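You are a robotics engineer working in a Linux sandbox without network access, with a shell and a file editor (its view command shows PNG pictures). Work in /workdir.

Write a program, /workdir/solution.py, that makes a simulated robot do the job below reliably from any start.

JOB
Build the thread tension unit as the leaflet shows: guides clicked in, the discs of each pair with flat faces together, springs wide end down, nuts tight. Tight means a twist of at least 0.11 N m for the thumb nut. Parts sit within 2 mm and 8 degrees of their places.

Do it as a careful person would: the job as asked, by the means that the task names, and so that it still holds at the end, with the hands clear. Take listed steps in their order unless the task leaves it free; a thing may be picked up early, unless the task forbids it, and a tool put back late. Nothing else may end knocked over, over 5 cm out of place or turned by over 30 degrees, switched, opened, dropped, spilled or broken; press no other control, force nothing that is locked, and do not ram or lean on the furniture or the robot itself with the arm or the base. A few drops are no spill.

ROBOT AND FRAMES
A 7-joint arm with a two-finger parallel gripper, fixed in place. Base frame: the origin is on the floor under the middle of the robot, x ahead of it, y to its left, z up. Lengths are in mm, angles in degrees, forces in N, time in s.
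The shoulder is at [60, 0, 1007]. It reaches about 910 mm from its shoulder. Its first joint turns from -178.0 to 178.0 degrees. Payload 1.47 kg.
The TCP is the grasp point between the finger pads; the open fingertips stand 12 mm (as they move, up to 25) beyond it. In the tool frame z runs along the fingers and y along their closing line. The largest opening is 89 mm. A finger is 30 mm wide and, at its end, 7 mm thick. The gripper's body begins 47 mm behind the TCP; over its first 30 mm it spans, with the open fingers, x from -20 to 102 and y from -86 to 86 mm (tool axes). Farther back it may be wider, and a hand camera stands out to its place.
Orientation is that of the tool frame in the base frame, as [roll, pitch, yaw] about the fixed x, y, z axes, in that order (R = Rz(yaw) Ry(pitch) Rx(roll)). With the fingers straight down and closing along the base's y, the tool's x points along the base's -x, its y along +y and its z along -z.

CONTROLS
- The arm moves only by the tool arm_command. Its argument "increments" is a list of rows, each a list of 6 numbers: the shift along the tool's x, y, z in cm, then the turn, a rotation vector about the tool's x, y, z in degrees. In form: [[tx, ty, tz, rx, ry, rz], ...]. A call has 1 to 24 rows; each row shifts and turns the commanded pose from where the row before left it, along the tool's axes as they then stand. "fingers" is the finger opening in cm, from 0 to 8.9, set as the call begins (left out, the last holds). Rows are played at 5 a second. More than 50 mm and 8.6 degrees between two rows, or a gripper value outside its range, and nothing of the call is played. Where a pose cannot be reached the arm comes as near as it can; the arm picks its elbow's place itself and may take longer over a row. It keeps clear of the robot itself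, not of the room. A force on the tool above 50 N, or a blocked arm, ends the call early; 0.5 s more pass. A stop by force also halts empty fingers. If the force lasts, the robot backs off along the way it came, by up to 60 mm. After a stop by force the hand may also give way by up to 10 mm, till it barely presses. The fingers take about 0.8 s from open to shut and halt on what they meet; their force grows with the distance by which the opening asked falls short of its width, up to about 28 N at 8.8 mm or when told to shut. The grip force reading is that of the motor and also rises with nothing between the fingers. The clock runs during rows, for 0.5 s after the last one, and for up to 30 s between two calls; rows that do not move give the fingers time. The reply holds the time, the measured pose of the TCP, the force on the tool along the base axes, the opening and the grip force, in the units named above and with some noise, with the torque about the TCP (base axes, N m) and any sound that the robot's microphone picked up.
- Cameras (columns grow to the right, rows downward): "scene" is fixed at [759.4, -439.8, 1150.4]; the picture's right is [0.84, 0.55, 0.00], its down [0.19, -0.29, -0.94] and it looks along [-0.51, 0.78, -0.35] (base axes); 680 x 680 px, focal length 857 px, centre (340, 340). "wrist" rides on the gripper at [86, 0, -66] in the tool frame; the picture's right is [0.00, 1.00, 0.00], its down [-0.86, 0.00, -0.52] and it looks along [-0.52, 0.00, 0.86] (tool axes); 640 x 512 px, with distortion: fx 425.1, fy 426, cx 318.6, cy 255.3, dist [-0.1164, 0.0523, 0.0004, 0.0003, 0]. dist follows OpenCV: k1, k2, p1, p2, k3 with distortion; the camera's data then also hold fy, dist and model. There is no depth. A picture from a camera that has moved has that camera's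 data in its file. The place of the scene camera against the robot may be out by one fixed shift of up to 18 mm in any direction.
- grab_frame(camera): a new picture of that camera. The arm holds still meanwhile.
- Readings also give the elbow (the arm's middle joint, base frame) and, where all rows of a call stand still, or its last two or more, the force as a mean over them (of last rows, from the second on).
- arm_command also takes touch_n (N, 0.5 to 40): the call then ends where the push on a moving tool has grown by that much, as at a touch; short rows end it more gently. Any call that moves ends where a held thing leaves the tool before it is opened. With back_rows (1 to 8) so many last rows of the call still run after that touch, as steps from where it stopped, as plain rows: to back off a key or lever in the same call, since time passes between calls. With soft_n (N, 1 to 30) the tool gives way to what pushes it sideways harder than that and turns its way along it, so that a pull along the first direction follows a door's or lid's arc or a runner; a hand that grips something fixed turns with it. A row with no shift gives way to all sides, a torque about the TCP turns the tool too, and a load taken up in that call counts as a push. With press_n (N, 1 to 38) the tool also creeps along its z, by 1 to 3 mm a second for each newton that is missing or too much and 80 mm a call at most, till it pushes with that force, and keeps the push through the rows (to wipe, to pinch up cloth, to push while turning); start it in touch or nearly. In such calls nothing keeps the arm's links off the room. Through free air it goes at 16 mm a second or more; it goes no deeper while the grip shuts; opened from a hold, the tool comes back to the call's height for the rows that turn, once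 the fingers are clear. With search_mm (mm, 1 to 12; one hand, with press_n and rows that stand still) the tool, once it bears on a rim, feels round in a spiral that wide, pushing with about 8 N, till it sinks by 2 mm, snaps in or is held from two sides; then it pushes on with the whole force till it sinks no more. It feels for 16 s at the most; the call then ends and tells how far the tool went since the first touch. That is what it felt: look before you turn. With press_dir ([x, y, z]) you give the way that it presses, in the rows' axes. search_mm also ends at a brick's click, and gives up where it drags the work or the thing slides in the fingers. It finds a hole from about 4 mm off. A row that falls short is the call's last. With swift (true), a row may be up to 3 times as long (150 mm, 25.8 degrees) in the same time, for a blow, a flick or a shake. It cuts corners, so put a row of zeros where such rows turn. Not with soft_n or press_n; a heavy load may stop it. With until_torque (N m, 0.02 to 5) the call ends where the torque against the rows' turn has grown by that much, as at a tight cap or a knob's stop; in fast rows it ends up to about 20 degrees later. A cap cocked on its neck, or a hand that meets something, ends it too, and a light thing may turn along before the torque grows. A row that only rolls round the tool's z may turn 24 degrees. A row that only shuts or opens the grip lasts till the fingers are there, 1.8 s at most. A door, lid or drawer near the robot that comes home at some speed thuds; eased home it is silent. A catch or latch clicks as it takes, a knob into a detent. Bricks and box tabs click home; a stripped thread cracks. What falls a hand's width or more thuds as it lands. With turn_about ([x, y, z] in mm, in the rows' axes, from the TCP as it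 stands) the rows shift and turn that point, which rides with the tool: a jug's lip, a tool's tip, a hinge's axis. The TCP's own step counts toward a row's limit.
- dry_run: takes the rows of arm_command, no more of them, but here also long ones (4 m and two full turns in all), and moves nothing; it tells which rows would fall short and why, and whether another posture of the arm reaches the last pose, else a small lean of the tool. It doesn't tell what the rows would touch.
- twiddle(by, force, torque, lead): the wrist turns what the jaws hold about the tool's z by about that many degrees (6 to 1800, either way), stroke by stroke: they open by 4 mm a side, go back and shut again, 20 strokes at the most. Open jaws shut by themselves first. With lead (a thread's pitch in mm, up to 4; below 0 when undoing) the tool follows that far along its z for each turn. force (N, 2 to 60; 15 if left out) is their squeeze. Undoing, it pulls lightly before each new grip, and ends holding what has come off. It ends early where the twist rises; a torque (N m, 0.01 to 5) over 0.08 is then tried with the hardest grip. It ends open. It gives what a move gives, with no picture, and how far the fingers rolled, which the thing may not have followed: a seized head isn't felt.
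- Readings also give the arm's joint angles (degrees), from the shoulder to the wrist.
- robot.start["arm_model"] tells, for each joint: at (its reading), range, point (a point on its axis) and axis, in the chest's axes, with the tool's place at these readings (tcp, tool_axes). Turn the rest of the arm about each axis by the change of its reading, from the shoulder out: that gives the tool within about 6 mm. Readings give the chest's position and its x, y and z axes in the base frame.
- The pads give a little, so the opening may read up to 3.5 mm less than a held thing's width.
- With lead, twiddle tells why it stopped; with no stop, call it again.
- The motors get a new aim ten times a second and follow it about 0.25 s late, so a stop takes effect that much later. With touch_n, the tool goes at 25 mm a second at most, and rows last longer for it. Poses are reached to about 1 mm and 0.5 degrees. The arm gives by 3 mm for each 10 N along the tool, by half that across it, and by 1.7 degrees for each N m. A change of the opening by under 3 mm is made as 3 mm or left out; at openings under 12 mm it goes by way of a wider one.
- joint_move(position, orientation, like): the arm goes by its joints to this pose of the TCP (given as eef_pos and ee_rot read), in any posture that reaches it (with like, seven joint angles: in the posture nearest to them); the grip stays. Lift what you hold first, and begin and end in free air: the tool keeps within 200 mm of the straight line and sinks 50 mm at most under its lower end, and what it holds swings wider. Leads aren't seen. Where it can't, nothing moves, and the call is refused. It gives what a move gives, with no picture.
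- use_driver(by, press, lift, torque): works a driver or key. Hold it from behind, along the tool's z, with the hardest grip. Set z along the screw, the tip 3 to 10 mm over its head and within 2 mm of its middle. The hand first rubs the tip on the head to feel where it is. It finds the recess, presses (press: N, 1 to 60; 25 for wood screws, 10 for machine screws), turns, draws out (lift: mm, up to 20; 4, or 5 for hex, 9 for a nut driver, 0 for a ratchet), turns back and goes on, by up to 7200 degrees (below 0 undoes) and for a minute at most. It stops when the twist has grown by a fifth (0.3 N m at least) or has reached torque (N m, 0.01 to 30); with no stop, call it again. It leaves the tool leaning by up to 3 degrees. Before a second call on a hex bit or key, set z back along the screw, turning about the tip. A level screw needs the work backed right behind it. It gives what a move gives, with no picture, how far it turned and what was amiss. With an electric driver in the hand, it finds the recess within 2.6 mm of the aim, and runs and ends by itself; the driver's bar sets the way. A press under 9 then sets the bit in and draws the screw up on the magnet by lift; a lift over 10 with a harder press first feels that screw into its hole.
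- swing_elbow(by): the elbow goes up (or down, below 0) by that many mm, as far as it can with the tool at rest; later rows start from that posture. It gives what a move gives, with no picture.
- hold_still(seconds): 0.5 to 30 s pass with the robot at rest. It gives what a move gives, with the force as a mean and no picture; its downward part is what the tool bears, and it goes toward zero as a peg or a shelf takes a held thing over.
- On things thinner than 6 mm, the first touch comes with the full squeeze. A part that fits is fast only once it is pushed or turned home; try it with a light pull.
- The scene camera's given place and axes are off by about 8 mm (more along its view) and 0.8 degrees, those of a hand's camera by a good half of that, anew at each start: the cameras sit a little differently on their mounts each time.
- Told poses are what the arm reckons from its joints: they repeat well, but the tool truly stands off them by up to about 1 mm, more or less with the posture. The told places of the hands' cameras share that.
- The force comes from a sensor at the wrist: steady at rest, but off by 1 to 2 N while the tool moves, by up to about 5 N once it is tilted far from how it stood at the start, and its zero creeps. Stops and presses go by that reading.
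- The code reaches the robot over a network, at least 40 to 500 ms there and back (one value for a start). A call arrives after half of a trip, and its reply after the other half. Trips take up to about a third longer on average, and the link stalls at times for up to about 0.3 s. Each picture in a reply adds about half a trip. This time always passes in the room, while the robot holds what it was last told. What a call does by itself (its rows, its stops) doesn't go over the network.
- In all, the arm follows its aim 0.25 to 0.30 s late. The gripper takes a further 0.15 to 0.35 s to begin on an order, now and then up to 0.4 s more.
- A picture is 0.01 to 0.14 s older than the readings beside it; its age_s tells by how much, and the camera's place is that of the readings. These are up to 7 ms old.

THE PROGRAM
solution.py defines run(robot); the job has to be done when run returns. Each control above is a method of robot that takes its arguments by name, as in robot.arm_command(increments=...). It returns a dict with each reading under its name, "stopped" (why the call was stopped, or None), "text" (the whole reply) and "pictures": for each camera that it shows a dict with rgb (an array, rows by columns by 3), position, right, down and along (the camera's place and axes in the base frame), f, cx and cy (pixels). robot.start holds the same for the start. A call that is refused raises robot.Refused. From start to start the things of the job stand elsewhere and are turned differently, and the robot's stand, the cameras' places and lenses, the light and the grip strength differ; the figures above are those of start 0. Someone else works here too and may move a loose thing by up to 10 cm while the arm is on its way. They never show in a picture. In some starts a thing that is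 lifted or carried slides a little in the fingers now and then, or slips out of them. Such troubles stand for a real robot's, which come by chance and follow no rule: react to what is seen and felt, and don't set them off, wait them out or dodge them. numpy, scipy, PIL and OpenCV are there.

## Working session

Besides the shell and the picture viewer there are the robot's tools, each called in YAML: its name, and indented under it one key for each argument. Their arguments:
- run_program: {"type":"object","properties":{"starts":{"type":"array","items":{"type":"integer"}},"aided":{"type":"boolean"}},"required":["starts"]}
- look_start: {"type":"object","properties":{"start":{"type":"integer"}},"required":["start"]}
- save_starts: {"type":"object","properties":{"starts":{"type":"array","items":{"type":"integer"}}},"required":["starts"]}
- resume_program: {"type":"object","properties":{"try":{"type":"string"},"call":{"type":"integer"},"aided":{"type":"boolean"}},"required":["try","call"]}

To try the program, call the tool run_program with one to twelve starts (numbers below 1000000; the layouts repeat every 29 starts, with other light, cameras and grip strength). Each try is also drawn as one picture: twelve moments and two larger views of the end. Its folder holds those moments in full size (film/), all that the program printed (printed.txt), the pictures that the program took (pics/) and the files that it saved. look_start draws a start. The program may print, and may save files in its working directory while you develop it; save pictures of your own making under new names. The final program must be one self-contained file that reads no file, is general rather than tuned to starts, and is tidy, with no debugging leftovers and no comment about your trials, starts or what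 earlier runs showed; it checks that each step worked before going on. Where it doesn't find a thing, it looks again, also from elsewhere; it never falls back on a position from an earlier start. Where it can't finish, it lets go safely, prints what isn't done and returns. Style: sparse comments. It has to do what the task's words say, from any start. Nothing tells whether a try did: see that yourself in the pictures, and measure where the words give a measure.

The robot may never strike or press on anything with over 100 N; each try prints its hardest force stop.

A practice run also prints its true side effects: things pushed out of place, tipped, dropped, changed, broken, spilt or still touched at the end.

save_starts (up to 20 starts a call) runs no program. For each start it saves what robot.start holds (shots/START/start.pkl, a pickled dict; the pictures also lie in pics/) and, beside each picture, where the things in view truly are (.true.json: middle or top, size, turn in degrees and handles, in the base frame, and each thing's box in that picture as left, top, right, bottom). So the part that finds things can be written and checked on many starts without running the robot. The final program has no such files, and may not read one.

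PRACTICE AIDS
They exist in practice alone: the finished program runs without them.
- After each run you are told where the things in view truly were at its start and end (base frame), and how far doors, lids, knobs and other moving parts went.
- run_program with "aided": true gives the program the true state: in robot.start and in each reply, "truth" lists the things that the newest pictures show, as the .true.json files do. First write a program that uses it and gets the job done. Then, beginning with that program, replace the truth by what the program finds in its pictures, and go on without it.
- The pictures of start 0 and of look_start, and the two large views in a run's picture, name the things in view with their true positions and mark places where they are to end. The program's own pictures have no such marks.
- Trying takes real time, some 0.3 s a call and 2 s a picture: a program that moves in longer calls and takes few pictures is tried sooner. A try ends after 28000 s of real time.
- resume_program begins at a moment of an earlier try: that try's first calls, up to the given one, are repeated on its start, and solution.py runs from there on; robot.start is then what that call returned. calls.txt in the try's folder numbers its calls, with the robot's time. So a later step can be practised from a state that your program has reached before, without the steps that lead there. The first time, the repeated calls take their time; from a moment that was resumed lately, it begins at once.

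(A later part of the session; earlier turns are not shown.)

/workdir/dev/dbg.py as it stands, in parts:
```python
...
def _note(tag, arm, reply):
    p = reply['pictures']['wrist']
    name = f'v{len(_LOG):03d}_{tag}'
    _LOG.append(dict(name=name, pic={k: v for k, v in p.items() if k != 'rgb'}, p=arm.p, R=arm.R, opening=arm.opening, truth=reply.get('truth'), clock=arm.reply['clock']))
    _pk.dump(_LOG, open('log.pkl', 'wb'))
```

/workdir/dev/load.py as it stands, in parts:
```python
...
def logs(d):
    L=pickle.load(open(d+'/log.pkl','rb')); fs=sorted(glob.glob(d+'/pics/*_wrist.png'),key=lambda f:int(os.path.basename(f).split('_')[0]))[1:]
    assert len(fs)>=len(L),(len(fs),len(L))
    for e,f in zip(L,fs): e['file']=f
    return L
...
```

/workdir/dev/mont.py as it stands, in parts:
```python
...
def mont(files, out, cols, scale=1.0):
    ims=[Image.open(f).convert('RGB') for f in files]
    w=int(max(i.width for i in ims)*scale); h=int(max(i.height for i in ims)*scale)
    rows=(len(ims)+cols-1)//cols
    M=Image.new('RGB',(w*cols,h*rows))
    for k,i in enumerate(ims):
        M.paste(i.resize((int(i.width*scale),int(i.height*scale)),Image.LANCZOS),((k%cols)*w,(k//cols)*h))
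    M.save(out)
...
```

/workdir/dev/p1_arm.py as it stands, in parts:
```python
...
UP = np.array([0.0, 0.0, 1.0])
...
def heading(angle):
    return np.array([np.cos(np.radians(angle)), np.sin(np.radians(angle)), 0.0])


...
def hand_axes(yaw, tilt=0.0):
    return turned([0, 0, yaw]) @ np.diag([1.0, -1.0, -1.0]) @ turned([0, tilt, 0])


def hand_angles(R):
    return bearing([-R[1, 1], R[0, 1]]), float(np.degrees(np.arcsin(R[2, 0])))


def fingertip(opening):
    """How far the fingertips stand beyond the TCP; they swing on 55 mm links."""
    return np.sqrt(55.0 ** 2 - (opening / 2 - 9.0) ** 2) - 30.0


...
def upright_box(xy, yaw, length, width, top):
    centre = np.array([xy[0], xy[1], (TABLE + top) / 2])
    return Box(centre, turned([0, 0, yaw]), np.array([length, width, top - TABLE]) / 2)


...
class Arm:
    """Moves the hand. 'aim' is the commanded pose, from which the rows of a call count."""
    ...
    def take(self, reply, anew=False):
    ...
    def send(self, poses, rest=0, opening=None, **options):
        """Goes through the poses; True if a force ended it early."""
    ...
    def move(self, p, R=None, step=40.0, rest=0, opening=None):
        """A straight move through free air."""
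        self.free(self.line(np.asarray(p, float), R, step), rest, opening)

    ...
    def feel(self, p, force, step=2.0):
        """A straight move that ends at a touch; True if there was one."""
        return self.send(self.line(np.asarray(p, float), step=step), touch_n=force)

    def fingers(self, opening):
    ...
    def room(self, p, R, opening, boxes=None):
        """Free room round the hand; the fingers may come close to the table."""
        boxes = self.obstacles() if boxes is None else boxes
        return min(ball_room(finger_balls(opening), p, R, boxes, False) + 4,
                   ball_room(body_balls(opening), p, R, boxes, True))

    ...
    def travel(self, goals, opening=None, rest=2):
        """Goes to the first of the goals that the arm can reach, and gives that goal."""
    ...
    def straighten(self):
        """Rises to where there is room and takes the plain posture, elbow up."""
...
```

```bash
cd /workdir && cat dev/p2_see.py dev/dbg.py dev/x_survey.py dev/load.py dev/vis.py dev/base.py dev/mont.py
```

```text
# ---------------------------------------------------------------- pictures

@dataclass
class Mount:
    """The wrist camera in the tool frame."""
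    p: np.ndarray
    R: np.ndarray
    zoom: float = 1.0

    def changed(self, x):
        return Mount(self.p + x[:3], self.R @ turned(x[3:6]), self.zoom * (1 + x[6] / 100))


def camera_axes(picture):
    return Rotation.from_matrix(np.c_[picture['right'], picture['down'], picture['along']]).as_matrix()


class View:
    """A picture, with the pose (p, R) of what carried the camera."""

    def __init__(self, picture, p, R, mount, opening=0.0):
        self.p, self.R, self.mount, self.opening = p, R, mount, opening
        self.rgb = cv2.GaussianBlur(picture['rgb'].astype(np.float32), (0, 0), 0.7)
        self.log = np.log(self.rgb + 6)
        self.size = np.array(self.rgb.shape[1::-1])
        self.focal = np.array([picture['f'], picture.get('fy', picture['f'])])
        self.middle = np.array([picture['cx'], picture['cy']])
        self.lens = np.array(picture.get('dist', np.zeros(5)), float)

    @property
    def eye(self):
        return self.p + self.R @ self.mount.p

    def to_tool(self, points):
        return (points - self.p) @ self.R

    def to_base(self, points):
        return points @ self.R.T + self.p

    def project(self, points):
        q = (self.to_tool(points) - self.mount.p) @ self.mount.R
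        x, y = np.moveaxis(q[..., :2] / np.maximum(q[..., 2:], 1e-3), -1, 0)
        x, y = np.clip(x, -1.5, 1.5), np.clip(y, -1.5, 1.5)
        k1, k2, p1, p2 = self.lens[:4]
        r = x * x + y * y
        gain = 1 + k1 * r + k2 * r * r
        bent = np.stack([x * gain + 2 * p1 * x * y + p2 * (r + 2 * x * x),
                         y * gain + 2 * p2 * x * y + p1 * (r + 2 * y * y)], -1)
        return bent * self.focal * self.mount.zoom + self.middle

    def on_plane(self, pixels, z):
        """Where the rays through the pixels meet the level plane at z."""
        bent = (np.reshape(pixels, (-1, 2)) - self.middle) / (self.focal * self.mount.zoom)
        flat = cv2.undistortPoints(bent[:, None], np.eye(3), self.lens)[:, 0]
        rays = np.c_[flat, np.ones(len(flat))] @ (self.R @ self.mount.R).T
        return self.eye + rays * ((z - self.eye[2]) / np.minimum(rays[:, 2:], -1e-3))


import pickle as _pk
_LOG = []
def _note(tag, arm, reply):
    p = reply['pictures']['wrist']
    name = f'v{len(_LOG):03d}_{tag}'
    _LOG.append(dict(name=name, pic={k: v for k, v in p.items() if k != 'rgb'}, p=arm.p, R=arm.R, opening=arm.opening, truth=reply.get('truth'), clock=arm.reply['clock']))
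    _pk.dump(_LOG, open('log.pkl', 'wb'))

def run(robot):
    pic=robot.start['pictures']['scene']
    v=View(pic,np.array(pic['position']),camera_axes(pic),Mount(np.zeros(3),np.eye(3)))
    X,Y=np.meshgrid(np.arange(-900,900,6.),np.arange(-900,900,6.)); P=np.stack([X,Y,0*X+TABLE],-1)
    uv=v.project(P).astype(np.float32); o=cv2.remap(v.log,uv[...,0],uv[...,1],cv2.INTER_LINEAR)
    grey=np.median(v.log.reshape(-1,3)-v.log.mean(2).reshape(-1,1),0)
    o=o-grey; m=(o[...,1]-o[...,0]>0.2)&(o[...,1]-o[...,2]>0.05)
    c=P[m].mean(0)
    far=upright_box(1200*heading(bearing(c)),bearing(c),1000,2000,1040)
    arm=Arm(robot,lambda:[far])
    az=arm.azimuth(c); print('az',round(az))
    arm.straighten()
    for d in (-36,0,36):
        arm.travel([(arm.chain.shoulder+450*heading(az+d)+83*UP,az+d,35)],rest=1)
        _note('survey',arm,robot.grab_frame(camera='wrist'))
import glob,pickle,os,sys,numpy as np,cv2
np.set_printoptions(precision=2,suppress=True,linewidth=170)
def lib(*parts):
    ns={'__name__':'__main__'}
    for p in parts or sorted(glob.glob('/workdir/dev/p[0-9]_*.py')): exec(compile(open(p).read(),p,'exec'),ns)
    return ns
def logs(d):
    L=pickle.load(open(d+'/log.pkl','rb')); fs=sorted(glob.glob(d+'/pics/*_wrist.png'),key=lambda f:int(os.path.basename(f).split('_')[0]))[1:]
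    assert len(fs)>=len(L),(len(fs),len(L))
    for e,f in zip(L,fs): e['file']=f
    return L
def pic(e):
    p=dict(e['pic']); p['rgb']=cv2.imread(e['file'])[...,::-1].copy(); return p
def view(ns,e,mount=None):
    p=pic(e)
    if mount is None: mount=ns['Mount'](e['R'].T@(p['position']-e['p']),e['R'].T@ns['camera_axes'](p))
    v=ns['View'](p,e['p'],e['R'],mount,e['opening']); return v
import numpy as np, cv2, pickle
from scipy.spatial.transform import Rotation as Rot
from scipy.optimize import least_squares
np.set_printoptions(precision=2,suppress=True,linewidth=170)
def rotv(v): return Rot.from_rotvec(v,degrees=True).as_matrix()
def rz(a): return rotv([0,0,a])
class V:
    def __init__(s,f):
        d=pickle.load(open(f,'rb')); p=d['pic'] if 'pic' in d else d['pictures']['wrist']
        s.r=d.get('r'); s.pic=p; s.rgb=p['rgb']; s.im=cv2.GaussianBlur(p['rgb'].astype(np.float32),(0,0),0.6)
        s.R0=np.c_[p['right'],p['down'],p['along']]; s.R0=Rot.from_matrix(s.R0).as_matrix(); s.p0=np.array(p['position'])
        s.k=p.get('dist',np.zeros(5)); s.f=np.array([p['f'],p.get('fy',p['f'])]); s.c=np.array([p['cx'],p['cy']])
    def pose(s,h): return s.R0@rotv(h[3:6]), s.p0+s.R0@h[:3]
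    def proj(s,P,h):
        R,p=s.pose(h); q=(P-p)@R; x=q[...,0]/q[...,2]; y=q[...,1]/q[...,2]; r=x*x+y*y; k=s.k
        g=1+k[0]*r+k[1]*r*r
        return np.stack([x*g+2*k[2]*x*y+k[3]*(r+2*x*x),y*g+k[2]*(r+2*y*y)+2*k[3]*x*y],-1)*s.f+s.c
    def ray(s,uv,h):
        K=np.array([[s.f[0],0,s.c[0]],[0,s.f[1],s.c[1]],[0,0,1]])
        q=cv2.undistortPointsIter(np.array(uv,float).reshape(-1,1,2),K,np.array(s.k,float),None,None,(3,30,1e-9)).reshape(-1,2)
        R,p=s.pose(h); return p,np.c_[q,np.ones(len(q))]@R.T
    def at(s,uv,z,h):
        p,d=s.ray(uv,h); return p+d*((z-p[2])/d[:,2])[:,None]
def edges(v,uv,n,rng,w):
    t=np.arange(-rng-1,rng+1.01,0.5); g=(uv[:,None]+n[:,None]*t[None,:,None]).astype(np.float32)
    pr=cv2.remap(v.im,g[...,0],g[...,1],cv2.INTER_LINEAR,borderValue=(np.nan,)*3)
    d=pr[:,2:]-pr[:,:-2]
    d=np.linalg.norm(d,axis=2) if w is None else d@np.array(w,np.float32)
    ok=np.isfinite(d).all(1); d=np.nan_to_num(d); i=d[:,1:-1].argmax(1)+1; k=np.arange(len(d))
    a,b,c=d[k,i-1],d[k,i],d[k,i+1]; ok&=(b>=a)&(b>=c)&(b>4)
    o=t[1:-1][i]+0.25*(a-c)/np.minimum(a-2*b+c,-1e-6)
    return uv+n*o[:,None],ok
def circle(c,r,n=32,a0=0,a1=360,R=np.eye(3)):
    a=np.radians(np.linspace(a0,a1,n,endpoint=False)); u=np.c_[np.cos(a),np.sin(a),0*a]@R.T
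    return np.array(c)+r*u,u
def rect(a,b,z,n=20):
    t=np.linspace(-.9,.9,n); o=np.ones(n)
    P=np.r_[np.c_[a*t,b*o],np.c_[a*t,-b*o],np.c_[a*o,b*t],np.c_[-a*o,b*t]]
    N=np.repeat([[0,1,0],[0,-1,0],[1,0,0],[-1,0,0.]],n,0)
    return np.c_[P,np.full(4*n,z)],N
def fit(views,model,x0,rngs=(12,6,3,2),prior=None,out=None):
    """model(x,view_index)->(h,[(P,outward N,weights)])"""
    x=np.array(x0,float)
    for rng in rngs:
        obs=[]
        for j,v in enumerate(views):
            h,cs=model(x,j); o=[]
            for P,N,w in cs:
                T=np.cross([0,0,1],N) if N.shape[1]==3 else N[:,3:]
                uv=v.proj(P,h); t=v.proj(P+T*.1,h)-uv; n=np.c_[t[:,1],-t[:,0]]; n/=np.linalg.norm(n,axis=1)[:,None]
                n*=np.sign(((v.proj(P+N[:,:3]*.1,h)-uv)*n).sum(1))[:,None]
                e,ok=edges(v,uv,n,rng,w); o.append((e,n,ok))
            obs.append(o)
        def res(x):
            r=[]
            for j,v in enumerate(views):
                h,cs=model(x,j)
                for (P,N,w),(e,n,ok) in zip(cs,obs[j]): r.append(((v.proj(P,h)-e)*n).sum(1)[ok])
            if prior: r.append(prior(x))
            return np.concatenate(r)
        s=least_squares(res,x,loss='cauchy',f_scale=max(.3,rng/6)); x=s.x
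    if out:
        for j,v in enumerate(views):
            h,cs=model(x,j); im=cv2.resize(v.rgb[...,::-1],None,fx=2,fy=2,interpolation=cv2.INTER_CUBIC)
            for (P,N,w),(e,n,ok) in zip(cs,obs[j]):
                for u in v.proj(P,h): cv2.circle(im,tuple(((u*2+.5)*16).astype(int)),16,(0,0,255),-1,cv2.LINE_AA,4)
            cv2.imwrite(f'{out}{j}.png',im)
    print('n',len(s.fun),'med',np.median(abs(s.fun)).round(3),'in',(abs(s.fun)<.5).mean().round(2))
    return x
import numpy as np, cv2, pickle, time
from scipy.spatial.transform import Rotation as Rot

def rot_of(r): return Rot.from_euler('xyz', r['ee_rot'], degrees=True).as_matrix()
def down(yaw, tilt=0.0):
    """tool z down; tool x (camera side) points to heading yaw; tilt>0: camera high"""
    c,s=np.cos(np.radians(yaw)),np.sin(np.radians(yaw))
    R=np.array([[c,s,0],[s,-c,0],[0,0,-1.0]])
    return R@Rot.from_euler('y',tilt,degrees=True).as_matrix()
Z=[0]*6
class Arm:
    def __init__(s, robot):
        s.robot=robot; s.r=robot.start; s.sync(); s.v=True
    @property
    def p(s): return np.array(s.r['eef_pos'],float)
    @property
    def R(s): return rot_of(s.r)
    def sync(s): s.cp,s.cR=s.p,s.R
    def rows(s,p,R,step=45,turn=8):
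        p0=s.cp; R0=s.cR
        rv=Rot.from_matrix(R0.T@R).as_rotvec(degrees=True)
        n=max(1,int(np.ceil(max(np.linalg.norm(p-p0)/step,np.linalg.norm(rv)/turn))))
        out=[]; Rc=R0; dR=Rot.from_rotvec(rv/n,degrees=True).as_matrix()
        for i in range(n):
            out.append([*(Rc.T@(p-p0)/n/10).tolist(),*(rv/n).tolist()]); Rc=Rc@dR
        return out
    def cmd(s,rows,**k):
        s.r=s.robot.arm_command(increments=rows,**k)
        for r in rows:
            s.cp=s.cp+s.cR@np.array(r[:3])*10; s.cR=s.cR@Rot.from_rotvec(r[3:],degrees=True).as_matrix()
        if any(k.startswith('out of reach') for k in s.r): raise RuntimeError(s.r['text'])
        if s.r['stopped']: s.sync()
        return s.r
    def show(s,tag=''):
        print(tag,s.r['eef_pos'],s.r['ee_rot'],'e',(s.p-s.cp).round(1),'F',s.r['contact_force'],'w',s.r['gripper_width'],s.r['gripper_force'],s.r['stopped'] or '','t',s.r['clock'],s.r.get('sound',''))
    def go(s,p,R=None,step=45,wait=0,**k):
        p=np.array(p,float); R=s.cR if R is None else R
        rows=s.rows(p,R,step)+[Z]*wait
        for i in range(0,len(rows),24):
            s.cmd(rows[i:i+24],**k)
            if s.r['stopped']: break
        if s.v: s.show('go')
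    def jm(s,p,R,like=None):
        e=Rot.from_matrix(R).as_euler('xyz',degrees=True).tolist()
        k={} if like is None else dict(like=list(map(float,like)))
        s.r=s.robot.joint_move(position=list(map(float,p)),orientation=e,**k); s.cp,s.cR=np.array(p,float),R
        if s.v: s.show('jm')
    def shot(s,name,cam='wrist'):
        r=s.robot.grab_frame(camera=cam)
        pickle.dump(dict(pic=r['pictures'][cam],truth=r.get('truth'),r={k:v for k,v in s.r.items() if k not in('pictures','truth')}),open(f'{name}.pkl','wb'))
        cv2.imwrite(f'{name}.png',r['pictures'][cam]['rgb'][...,::-1])
        return r
import sys
from PIL import Image
def mont(files, out, cols, scale=1.0):
    ims=[Image.open(f).convert('RGB') for f in files]
    w=int(max(i.width for i in ims)*scale); h=int(max(i.height for i in ims)*scale)
    rows=(len(ims)+cols-1)//cols
    M=Image.new('RGB',(w*cols,h*rows))
    for k,i in enumerate(ims):
        M.paste(i.resize((int(i.width*scale),int(i.height*scale)),Image.LANCZOS),((k%cols)*w,(k//cols)*h))
    M.save(out)
if __name__=='__main__':
    mont(sys.argv[4:], sys.argv[1], int(sys.argv[2]), float(sys.argv[3]))
```

View /workdir/start0/pics/000_scene.png

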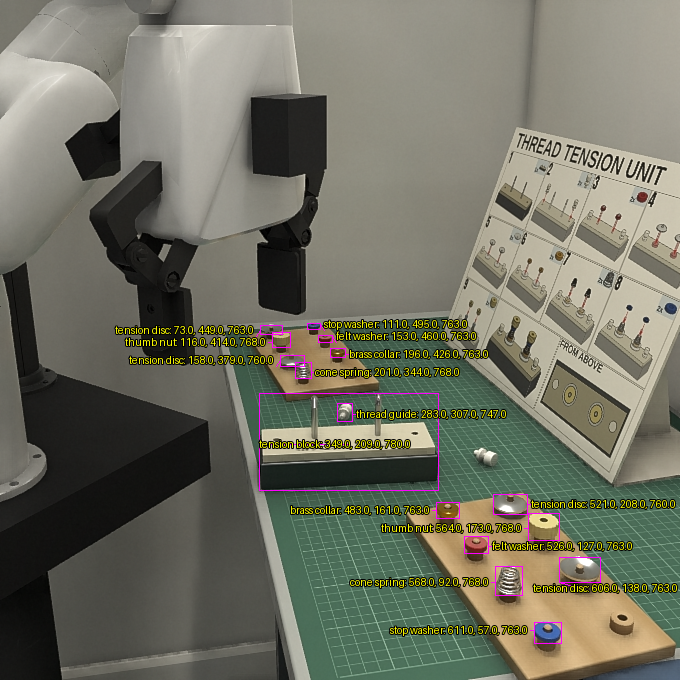

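```bash
cd /workdir && ls runs/009_start3 runs/009_start3/pics runs/006_start0 runs/007_start0 runs/008_start0 && python dev/mont.py dev/m1.png 3 0.8 $(ls runs/009_start3/pics/*_wrist.png | tail -3) $(ls runs/009_start12/pics/*_wrist.png | tail -3) && cat shots/3/pics/000_scene.true.json 2>/dev/null | head -c 1500; ls shots/3 shots/3/pics
```

```text
runs/006_start0:
L.pkl
blk0.pkl
blk0.png
blk1.pkl
blk1.png
blk10.pkl
blk10.png
blk2.pkl
blk2.png
blk3.pkl
blk3.png
blk4.pkl
blk4.png
blk5.pkl
blk5.png
blk6.pkl
blk6.png
blk7.pkl
blk7.png
blk8.pkl
blk8.png
blk9.pkl
blk9.png
calls.txt
film
film.png
g0.pkl
g0.png
g1.pkl
g1.png
g3.pkl
g3.png
pics
printed.txt
solution.py
t0.pkl
t0.png
t1.pkl
t1.png
t2.pkl
t2.png
t3.pkl
t3.png
t4.pkl
t4.png
t5.pkl
t5.png

runs/007_start0:
C.pkl
c0.pkl
c0.png
c1.pkl
c1.png
c2.pkl
c2.png
c3.pkl
c3.png
c4.pkl
c4.png
c5.pkl
c5.png
c6.pkl
c6.png
calls.txt
film
film.png
pics
printed.txt
s0.pkl
s0.png
s1.pkl
s1.png
s10.pkl
s10.png
s11.pkl
s11.png
s12.pkl
s12.png
s13.pkl
s13.png
s14.pkl
s14.png
s15.pkl
s15.png
s16.pkl
s16.png
s17.pkl
s17.png
s18.pkl
s18.png
s19.pkl
s19.png
s2.pkl
s2.png
s20.pkl
s20.png
s21.pkl
s21.png
s22.pkl
s22.png
s23.pkl
s23.png
s24.pkl
s24.png
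s25.pkl
s25.png
s26.pkl
s26.png
s27.pkl
s27.png
s28.pkl
s28.png
s29.pkl
s29.png
s3.pkl
s3.png
s4.pkl
s4.png
s5.pkl
s5.png
s6.pkl
s6.png
s7.pkl
s7.png
s8.pkl
s8.png
s9.pkl
s9.png
solution.py
t0.pkl
t0.png
t1.pkl
t1.png
t2.pkl
t2.png
t3.pkl
t3.png
t4.pkl
t4.png
t5.pkl
t5.png
t6.pkl
t6.png
t7.pkl
t7.png
t8.pkl
t8.png
t9.pkl
t9.png
u0.pkl
u0.png
u1.pkl
u1.png
u2.pkl
u2.png
w0.pkl
w0.png
w14.pkl
w14.png
w20.pkl
w20.png
w30.pkl
w30.png
w40.pkl
w40.png
w60.pkl
w60.png
w89.pkl
w89.png

runs/008_start0:
calls.txt
collar0.pkl
collar0.png
collar1.pkl
collar1.png
collar2.pkl
collar2.png
collar3.pkl
collar3.png
collar4.pkl
collar4.png
collar5.pkl
collar5.png
felt0.pkl
felt0.png
felt1.pkl
felt1.png
felt2.pkl
felt2.png
felt3.pkl
felt3.png
felt4.pkl
felt4.png
felt5.pkl
felt5.png
film
film.png
lo0.pkl
lo0.png
lo1.pkl
lo1.png
lo2.pkl
lo2.png
lo3.pkl
lo3.png
lo4.pkl
lo4.png
lo5.pkl
lo5.png
nut0.pkl
nut0.png
nut1.pkl
nut1.png
nut2.pkl
nut2.png
nut3.pkl
nut3.png
nut4.pkl
nut4.png
nut50.pkl
nut50.png
nut51.pkl
nut51.png
nut52.pkl
nut52.png
nut6.pkl
nut6.png
pics
printed.txt
solution.py
spring0.pkl
spring0.png
spring1.pkl
spring1.png
spring2.pkl
spring2.png
spring3.pkl
spring3.png
spring4.pkl
spring4.png
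spring5.pkl
spring5.png
stop0.pkl
stop0.png
stop1.pkl
stop1.png
stop2.pkl
stop2.png
stop3.pkl
stop3.png
stop4.pkl
stop4.png
stop5.pkl
stop5.png
up0.pkl
up0.png
up1.pkl
up1.png
up2.pkl
up2.png
up3.pkl
up3.png
up4.pkl
up4.png
up5.pkl
up5.png

runs/009_start3:
calls.txt
film
film.png
log.pkl
pics
printed.txt
solution.py

runs/009_start3/pics:
000_scene.json
000_scene.png
000_wrist.json
000_wrist.png
006_wrist.json
006_wrist.png
009_wrist.json
009_wrist.png
011_wrist.json
011_wrist.png
{"time_s": 0.0, "things": [{"name": "tension block", "centre": [365.0, 261.0, 780.0], "size": [170.0, 64.0, 80.0], "yaw": 86.0, "tilt": 0, "foot_top_z": [740.0, 820.0], "box": [299, 281, 443, 380]}, {"name": "felt washer", "centre": [259.0, 503.0, 763.0], "size": [18.0, 18.0, 5.0], "yaw": 136.0, "tilt": 0, "foot_top_z": [761.0, 766.0], "box": [154, 336, 169, 351]}, {"name": "tension disc", "centre": [258.0, 421.0, 760.0], "size": [30.0, 30.0, 5.0], "yaw": 136.0, "tilt": 180, "foot_top_z": [758.0, 763.0], "box": [209, 354, 234, 378]}, {"name": "tension disc", "centre": [178.0, 497.0, 763.0], "size": [30.0, 30.0, 5.0], "yaw": 136.0, "tilt": 0, "foot_top_z": [761.0, 766.0], "box": [126, 392, 151, 417]}, {"name": "brass collar", "centre": [299.0, 465.0, 763.0], "size": [19.0, 19.0, 5.0], "yaw": 136.0, "tilt": 0, "foot_top_z": [761.0, 766.0], "box": [194, 317, 209, 332]}, {"name": "cone spring", "centre": [298.0, 383.0, 768.0], "size": [20.0, 20.0, 15.0], "yaw": 136.0, "tilt": 0, "foot_top_z": [761.0, 776.0], "box": [254, 338, 269, 354]}, {"name": "stop washer", "centre": [220.0, 541.0, 763.0], "size": [18.0, 18.0, 4.0], "yaw": 136.0, "tilt": 0, "foot_top_z": [761.0, 765.0], "box": [113, 355, 128, 370]}, {"name": "felt washer", "centre": [471.0, 68.0, 763.0], "size": [18.0, 18.0, 5.0], "yaw": 149.0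, "tilt": 0, "foot_top_z": [761.0, 766.0], "box": [536, 293, 551, 307]}, {"name": "tension disc", "centre": [456.0, 147.0, 760.0], "size": [30.0, 30.0, 5.0], "yaw": 149.0, "tilt": 180, "shots/3:
pics
start.pkl

shots/3/pics:
000_scene.json
000_scene.png
000_scene.true.json
000_wrist.json
000_wrist.png
000_wrist.true.json
```

View /workdir/dev/m1.png

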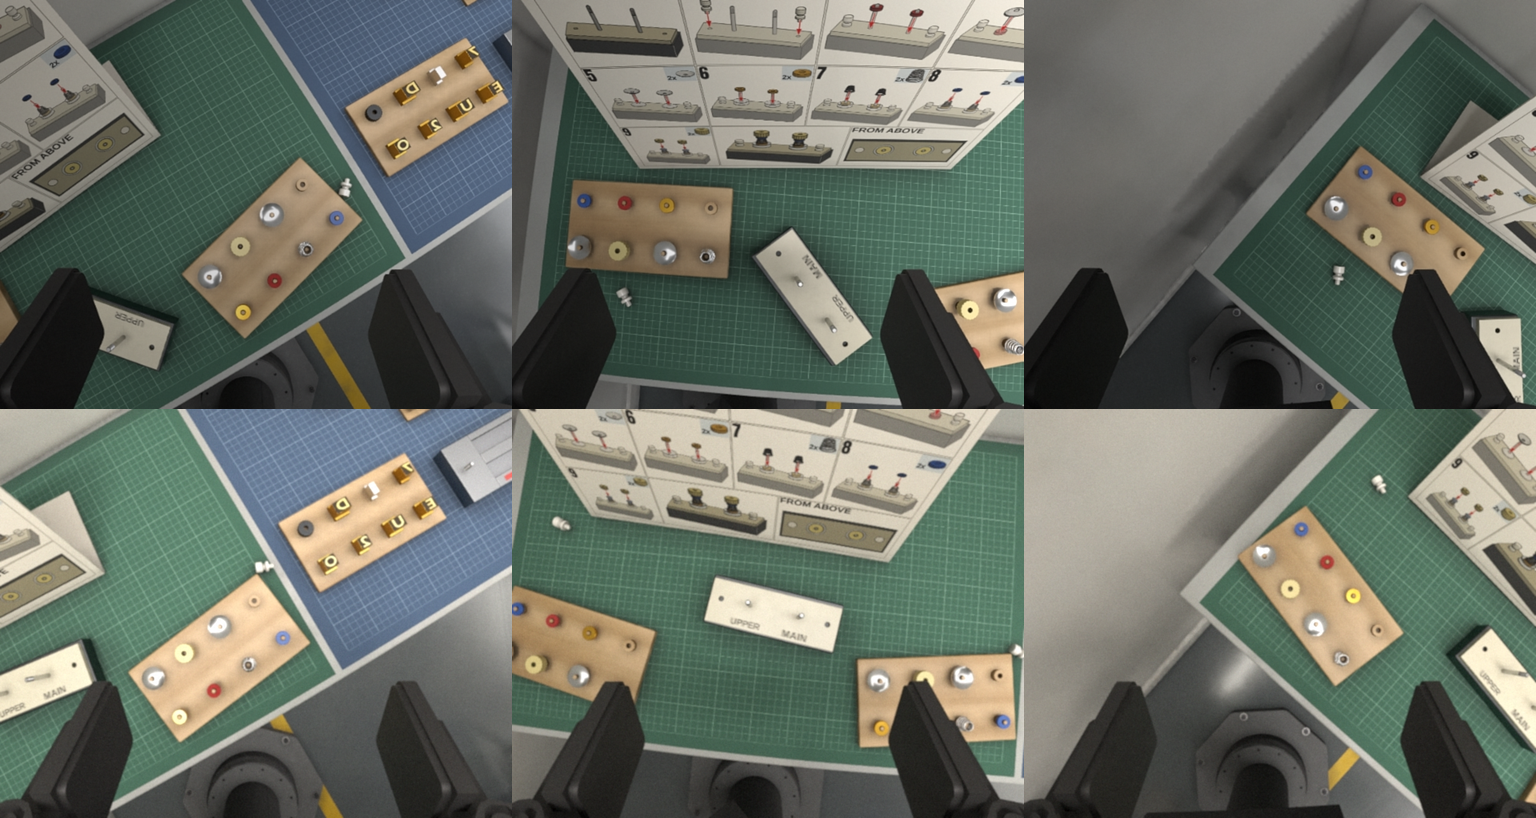

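```bash
cd /workdir && python - <<'E'
import json,glob
for s in (0,):
    seen={}
    for f in glob.glob(f'shots/{s}/pics/*.true.json'):
        for t in json.load(open(f))['things']:
            if 'guide' in t['name'] or 'block' in t['name']: print(f[-20:],t)
E
grep -n "guide" runs/008_start0/printed.txt | head; cat runs/006_start0/solution.py | tail -40; python dev/mont.py dev/m1.png 3 0.8 runs/006_start0/g0.png runs/006_start0/g1.png runs/006_start0/g3.png runs/007_start0/w14.png runs/007_start0/w30.png runs/008_start0/collar3.png
```

```text
/000_wrist.true.json {'name': 'tension block', 'centre': [349.0, 209.0, 780.0], 'size': [170.0, 64.0, 80.0], 'yaw': 39.0, 'tilt': 0, 'foot_top_z': [740.0, 820.0]}
/000_wrist.true.json {'name': 'thread guide', 'centre': [283.0, 307.0, 747.0], 'size': [14.0, 14.0, 24.0], 'yaw': -69.0, 'tilt': 90, 'foot_top_z': [740.0, 754.0]}
/000_scene.true.json {'name': 'tension block', 'centre': [349.0, 209.0, 780.0], 'size': [170.0, 64.0, 80.0], 'yaw': 39.0, 'tilt': 0, 'foot_top_z': [740.0, 820.0], 'box': [259, 393, 438, 490]}
/000_scene.true.json {'name': 'thread guide', 'centre': [283.0, 307.0, 747.0], 'size': [14.0, 14.0, 24.0], 'yaw': -69.0, 'tilt': 90, 'foot_top_z': [740.0, 754.0], 'box': [337, 403, 352, 421]}
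        r=s.robot.grab_frame(camera=cam)
        pickle.dump(dict(pic=r['pictures'][cam],truth=r.get('truth'),r={k:v for k,v in s.r.items() if k not in('pictures','truth')}),open(f'{name}.pkl','wb'))
        cv2.imwrite(f'{name}.png',r['pictures'][cam]['rgb'][...,::-1])
        return r

def run(robot):
    a=Arm(robot); a.v=False
    a.jm([450,0,950],down(0),like=[0,0,0,100,0,90,0])
    L=[]
    def rec(tag): L.append((tag,a.cp.copy(),a.p,a.r['ee_rot'],a.r['joint angles']))
    T=np.array([450,0,900.]); rec('jm'); a.go(T); rec('0')
    for ax in (1,0):
        d=np.eye(3)[ax]
        for k in list(range(1,13))+list(range(11,-6,-1)): a.go(T+d*0.25*k); rec(f'sw{ax}')
        a.go(T)
    rng=np.random.default_rng(0)
    for size in (1.5,3,10):
      for wait in (0,4):
        for i in range(6):
            t=rng.uniform(0,6.28); a.go(T+[size*np.cos(t),size*np.sin(t),0]); a.go(T,wait=wait); rec(f'ret{size}w{wait}t{np.degrees(t):.0f}')
    for i in range(10):
        o=np.r_[rng.uniform(-1,1,2),0]; a.go(T+o+[0,0,8]); a.go(T+o,step=2); rec('desc')
    pickle.dump(L,open('L.pkl','wb'))
    # geometry views
    n=0
    for c,z,yaws in (((349,209,778),850,(-60,-10,39,84,129)),):
        for y in yaws:
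            a.go([349,209,z],down(y)); a.shot(f'blk{n}'); n+=1
    for k,s in enumerate((-1,1)):
        c=np.array([349,209])+s*52*np.array([np.cos(np.radians(39)),np.sin(np.radians(39))])
        for y in (129,39,-51):
            a.go([*c,850],down(y)); a.shot(f'blk{n}'); n+=1
    a.go([283,307,860],down(0))
    for k,(y,o) in enumerate(((-69,0),(21,0),(21,-60),(111,0))):
        d=np.array([np.cos(np.radians(y)),np.sin(np.radians(y))])
        if o: continue
        a.go([283,307,850],down(y)); a.go([283,307,775],down(y)); a.shot(f'g{k}'); a.go([283,307,850],down(y))
    a.go([500,160,880],down(20))
    for k,(p,y) in enumerate((((521,208),20),((521,208),110),((606,138),110),((568,92),20),((650,103),20),((526,127),-50))):
        a.go([*p,830],down(y)); a.go([*p,795],down(y)); a.shot(f't{k}'); a.go([*p,830],down(y))
```

View /workdir/dev/m1.png

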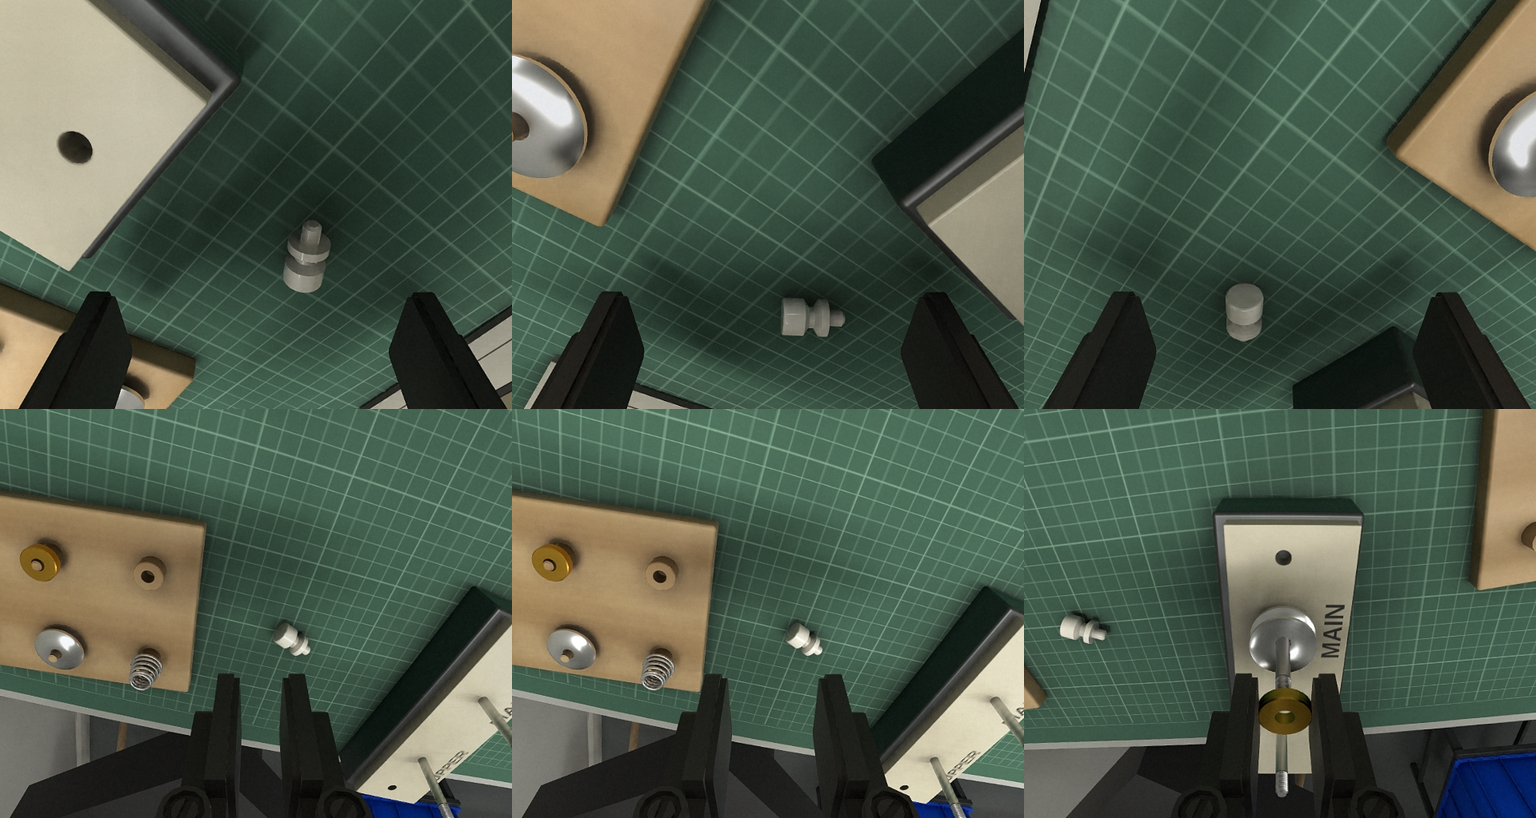

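```bash
cd /workdir && cat > dev/x_guide.py <<'E'

def show(a,tag):
    r=a.reply; print(tag,np.round(a.p,1),np.round(hand_angles(a.R),1),'F',a.force,'w',a.opening,r['stopped'] or '',{k:v for k,v in r.items() if k not in ('pictures','truth','text','eef_pos','ee_rot','contact_force','ft_torque','gripper_width','gripper_force','joint angles','elbow','chest position','chest axes','stopped','mean force')})
def run(robot):
    B=np.array([349.76,210.75,775]); by=39.46
    boxes=[upright_box(B,by,170,64,775),upright_box(B,by,68,6,820),upright_box((567.4,132.1),-39.2,216,116,776),upright_box((157,418),-43,216,116,776),
           upright_box((464+40,507+45),-41,420,160,1040)]
    a=Arm(robot,lambda:boxes)
    shot=lambda t:_note(t,a,robot.grab_frame(camera='wrist'))
    a.straighten()
    g=np.array([283.,307,747]); gy=-69; s=heading(gy)
    th=50; s1=2.5
    R=hand_axes(gy,th)
    c1=g-12*s+s1*s-7*UP+0.7*UP
    tcp=c1+15*R[:,0]-fingertip(14)*R[:,2]
    print('room',a.room(tcp,R,26),a.room(tcp+30*UP,R,26))
    a.travel([(tcp+40*UP,gy,th)],opening=28); show(a,'above'); shot('gpre')
    a.move(tcp+8*UP,rest=2); shot('gpre2')
    print(a.feel(tcp-4*UP,3)); show(a,'touch'); print(tcp)
    a.move(a.p+0.7*UP,rest=2); shot('gat')
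    a.fingers(0); show(a,'grip'); shot('ggrip')
    tip=g+12*s; tip_t=a.R.T@(tip-a.p); print('tip in tool',tip_t)
    a.move(a.aim+60*UP,rest=2); show(a,'lift'); shot('glift')
    H=B+68*heading(by)
    goals=[]
    for y in (by+90,by-90,by,by+45):
        Rp=hand_axes(y,th-90); goals.append((H+15*UP-Rp@tip_t,y,th-90))
    goal=a.travel(goals); show(a,'over'); shot('gover')
    a.move(a.aim-12*UP,rest=3); shot('gover2')
    print(a.feel(a.aim-10*UP,3,step=1)); show(a,'in'); print('tip',a.p+a.R@tip_t,H); shot('gin')
    a.send([],rest=3); show(a,'rest')
    a.fingers(24); show(a,'open'); shot('gopen')
    a.move(a.aim+40*UP,rest=1); shot('gleft')
    a.travel([(H+(24+8+24.5)*UP,goal[1],0)],opening=0); shot('gpress0')
    print(a.feel(H+(14+24.5)*UP,3,step=1)); show(a,'touch')
    for f in (10,20,30):
        a.send([],rest=6,press_n=f); show(a,f'press{f}')
    a.take(a.reply,anew=True)
    a.move(a.p+30*UP,rest=1); shot('gdone')
E
cat dev/p1_arm.py dev/p2_see.py dev/dbg.py dev/x_guide.py > solution.py
```

```text
(no output)
```

run_program:
  starts: [0]
  aided: true

```text
start 0: the program ran to its end; ended at 60 s after 35 calls; force stops 0; side effects: none; picture: runs/010_start0/film.png
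truly, at the start (base frame, mm): tension block middle [349.0, 209.0, 780.0], turned 39.0 degrees; felt washer middle [153.0, 460.0, 763.0], turned 141.0 degrees; tension disc middle [158.0, 379.0, 760.0], turned 141.0 degrees; tension disc middle [73.0, 449.0, 763.0], turned 141.0 degrees; brass collar middle [196.0, 426.0, 763.0], turned 141.0 degrees; cone spring middle [201.0, 344.0, 768.0], turned 141.0 degrees; stop washer middle [111.0, 495.0, 763.0], turned 141.0 degrees; felt washer middle [526.0, 127.0, 763.0], turned 141.0 degrees; tension disc middle [521.0, 208.0, 760.0], turned 141.0 degrees; tension disc middle [606.0, 138.0, 763.0], turned 141.0 degrees; brass collar middle [483.0, 161.0, 763.0], turned 141.0 degrees; cone spring middle [568.0, 92.0, 768.0], turned 141.0 degrees; stop washer middle [611.0, 57.0, 763.0], turned 141.0 degrees; thumb nut middle [116.0, 414.0, 768.0], turned 141.0 degrees; thread guide middle [283.0, 307.0, 747.0], turned -69.0 degrees; thumb nut middle [564.0, 173.0, 768.0], turned 141.0 degrees
truly, at the end (base frame, mm): tension block middle [349.0, 209.0, 780.0], turned 39.0 degrees; felt washer middle [153.0, 460.0, 763.0], turned 141.0 degrees; tension disc middle [158.0, 379.0, 760.0], turned 141.0 degrees; tension disc middle [73.0, 449.0, 763.0], turned 141.0 degrees; brass collar middle [196.0, 426.0, 763.0], turned 141.0 degrees; cone spring middle [201.0, 344.0, 768.0], turned 141.0 degrees; stop washer middle [111.0, 495.0, 763.0], turned 141.0 degrees; felt washer middle [526.0, 127.0, 763.0], turned 141.0 degrees; tension disc middle [521.0, 208.0, 760.0], turned 141.0 degrees; tension disc middle [606.0, 138.0, 763.0], turned 141.0 degrees; brass collar middle [483.0, 161.0, 763.0], turned 141.0 degrees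; cone spring middle [568.0, 92.0, 768.0], turned 141.0 degrees; stop washer middle [611.0, 57.0, 763.0], turned 141.0 degrees; thumb nut middle [116.0, 414.0, 768.0], turned 141.0 degrees; thread guide middle [401.0, 254.0, 781.0], turned 146.0 degrees; thumb nut middle [564.0, 173.0, 768.0], turned 141.0 degrees
s allow a turn about the tool's z of": [30.0, -350.0], 'stopped in row 6': "the force on the tool changed by as much as was asked; the commanded pose now lies on the row's line, as far along as the tool got"}
[276.19766329 324.72069297 768.23697506]
grip [278.2 325.4 768.8] [-69.4  50. ] F [ 0.55 -2.12  2.11] w 14.1  {'clock': 22.2, "joints allow a turn about the tool's z of": [30.0, -350.0]}
tip in tool [ 3.17622161  1.99829669 37.68702072]
lift [277.7 325.4 828.5] [-69.4  50. ] F [ 0.76 -2.66  2.38] w 14.1  {'clock': 24.5, "joints allow a turn about the tool's z of": [30.0, -340.0]}
over [386.8 269.3 821. ] [129.7 -40.2] F [ 0.36 -1.84  1.56] w 14.1  {'clock': 33.0, "joints allow a turn about the tool's z of": [200.0, -130.0]}
True
in [387.  270.3 805.1] [129.7 -40.2] F [ 0.4 -2.   2.4] w 14.1 stopped in row 7: the force on the tool changed by as much as was asked; the commanded pose now lies on the row's line, as far along as the tool got {'clock': 38.0, "joints allow a turn about the tool's z of": [180.0, -130.0], 'stopped in row 7': "the force on the tool changed by as much as was asked; the commanded pose now lies on the row's line, as far along as the tool got"}
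tip [402.59730079 254.78742093 774.2701897 ] [402.26065539 253.96667714 775.        ]
rest [387.  270.3 805.1] [129.7 -40.2] F [ 0.26 -1.99  1.88] w 14.1  {'clock': 40.0, "joints allow a turn about the tool's z of": [180.0, -130.0]}
open [386.9 270.3 805.1] [129.7 -40.2] F [ 0.05 -2.04  1.8 ] w 23.6  {'clock': 41.9, "joints allow a turn about the tool's z of": [180.0, -130.0]}
True
touch [402.6 254.8 818.9] [1.294e+02 1.000e-01] F [-0.2 -0.4  0.4] w 0.0 stopped in row 16: the force on the tool changed by as much as was asked; the commanded pose now lies on the row's line, as far along as the tool got {'clock': 51.7, "joints allow a turn about the tool's z of": [310.0, -80.0], 'stopped in row 16': "the force on the tool changed by as much as was asked; the commanded pose now lies on the row's line, as far along as the tool got"}
press10 [403.  255.3 818.6] [1.293e+02 1.000e-01] F [-2.33 -2.08  9.47] w 0.0  {'clock': 53.8, "joints allow a turn about the tool's z of": [310.0, -80.0]}
press20 [402.6 254.8 817.7] [129.2   0.2] F [-6.78 -5.69 19.  ] w 0.0  {'clock': 55.9, "joints allow a turn about the tool's z of": [310.0, -80.0], 'heard': 'snap'}
press30 [402.5 254.9 817.6] [129.2   0.2] F [-10.48  -8.32  29.42] w 0.0  {'clock': 58.0, "joints allow a turn about the tool's z of": [310.0, -80.0]}
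```

```bash
cd /workdir && head -c 1500 runs/010_start0/printed.txt | cut -c1-200; python - <<'E'
import sys; sys.path.insert(0,'dev')
from load import *; from mont import mont
L=logs('runs/010_start0')
for e in L: print(e['name'],[ (t['centre'],t['yaw'],t['tilt']) for t in e['truth'] if 'guide' in t['name']] if isinstance(e['truth'],list) else [ (t['centre'],t['yaw'],t['tilt']) for t in e['truth']['things'] if 'guide' in t['name']])
mont([e['file'] for e in L],'dev/m1.png',4,0.62)
E
```

```text
room -2.0860066772445407 27.91399332275546
above [278.2 324.4 807.1] [-69.4  50. ] F [ 1.06 -2.04  1.88] w 28.1  {'clock': 12.4, "joints allow a turn about the tool's z of": [30.0, -340.0]}
True
touch [278.2 325.3 767.8] [-69.3  50. ] F [ 0.4 -1.9  2.7] w 28.1 stopped in row 6: the force on the tool changed by as much as was asked; the commanded pose now lies on the row's line, as far along a
[276.19766329 324.72069297 768.23697506]
grip [278.2 325.4 768.8] [-69.4  50. ] F [ 0.55 -2.12  2.11] w 14.1  {'clock': 22.2, "joints allow a turn about the tool's z of": [30.0, -350.0]}
tip in tool [ 3.17622161  1.99829669 37.68702072]
lift [277.7 325.4 828.5] [-69.4  50. ] F [ 0.76 -2.66  2.38] w 14.1  {'clock': 24.5, "joints allow a turn about the tool's z of": [30.0, -340.0]}
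over [386.8 269.3 821. ] [129.7 -40.2] F [ 0.36 -1.84  1.56] w 14.1  {'clock': 33.0, "joints allow a turn about the tool's z of": [200.0, -130.0]}
True
in [387.  270.3 805.1] [129.7 -40.2] F [ 0.4 -2.   2.4] w 14.1 stopped in row 7: the force on the tool changed by as much as was asked; the commanded pose now lies on the row's line, as far along as t
v000_gpre [([283.0, 307.0, 747.0], -69.0, 90)]
v001_gpre2 [([283.0, 307.0, 747.0], -69.0, 90)]
v002_gat [([283.0, 307.0, 747.0], -69.0, 90)]
v003_ggrip [([284.0, 307.0, 747.0], 19.0, 90)]
v004_glift [([284.0, 308.0, 807.0], 19.0, 90)]
v005_gover [([400.0, 253.0, 802.0], 136.0, 1)]
v006_gover2 [([400.0, 253.0, 790.0], 136.0, 1)]
v007_gin [([400.0, 254.0, 786.0], 136.0, 1)]
v008_gopen [([401.0, 254.0, 782.0], 141.0, 0)]
v009_gleft [([401.0, 254.0, 782.0], 141.0, 0)]
v010_gpress0 [([401.0, 254.0, 782.0], 141.0, 0)]
v011_gdone [([401.0, 254.0, 781.0], 146.0, 0)]
```

View /workdir/dev/m1.png

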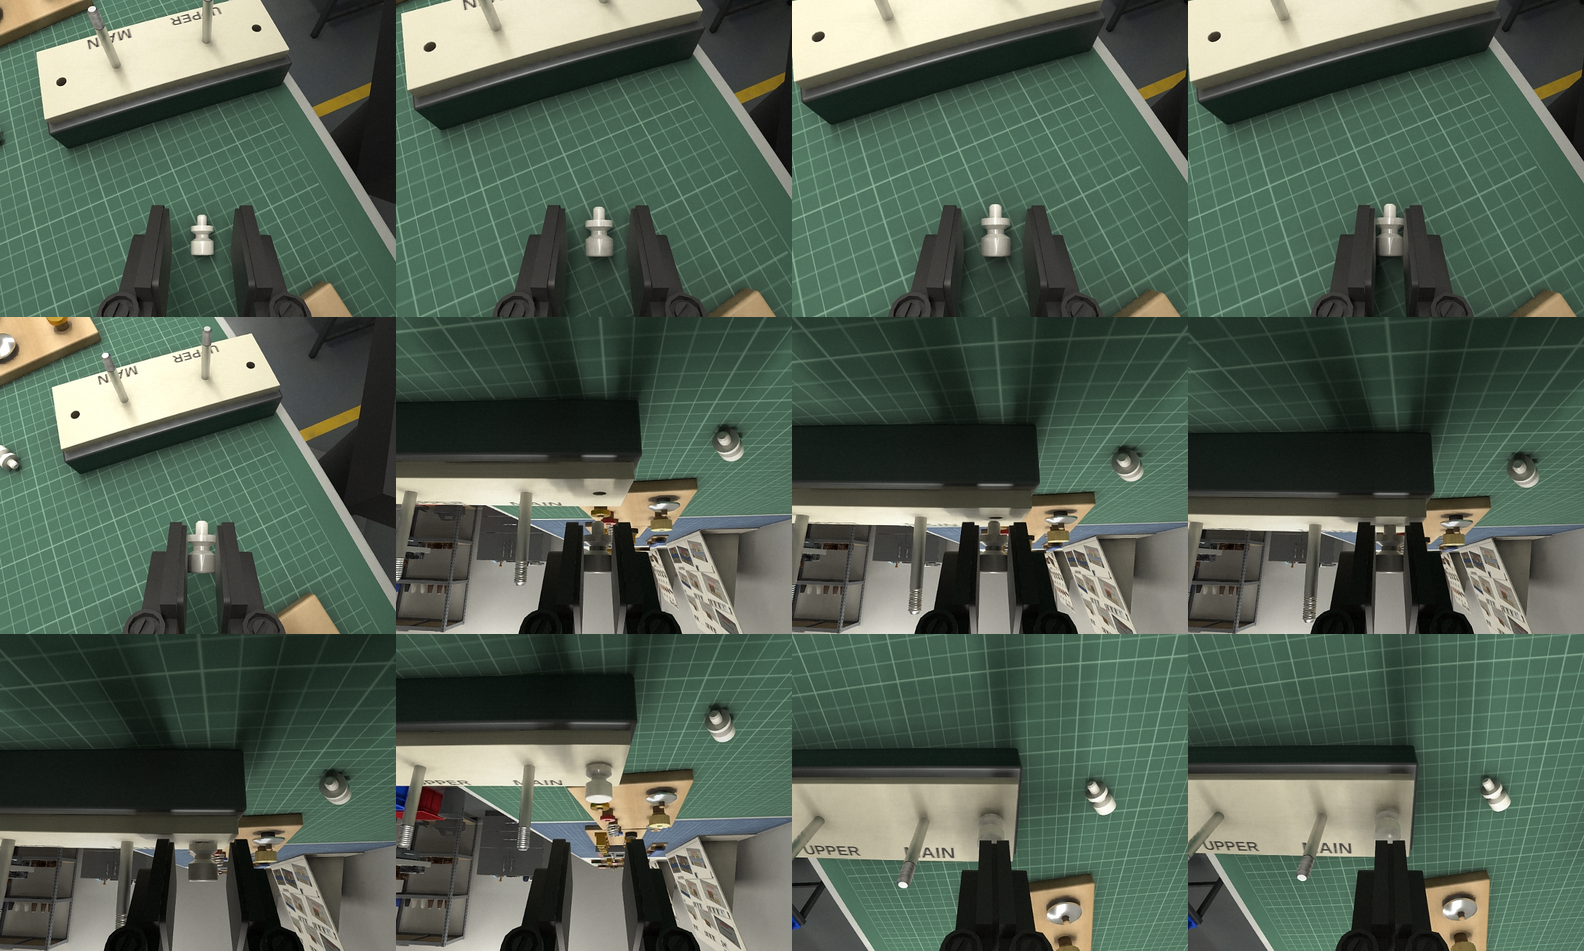

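```bash
cd /workdir
python - <<'E'
import cv2,numpy as np
def crop(f,x0,y0,x1,y1,s,g=0.6):
    im=cv2.imread(f)[y0:y1,x0:x1].astype(np.float32)/255
    return cv2.resize((im**g*255).astype(np.uint8),None,fx=s,fy=s,interpolation=cv2.INTER_CUBIC)
import glob
f=sorted(glob.glob('runs/010_start0/pics/*_wrist.png'))
a=crop(f[2],230,310,430,470,4); b=crop(f[5],230,310,430,470,4)
c=crop('runs/007_start0/w60.png',400,320,600,480,4); d=crop('runs/008_start0/up3.png',230,310,430,470,4)
cv2.imwrite('dev/m1.png',np.r_[np.concatenate([a,b],1),np.concatenate([c,d],1)])
E
```

```text
(no output)
```

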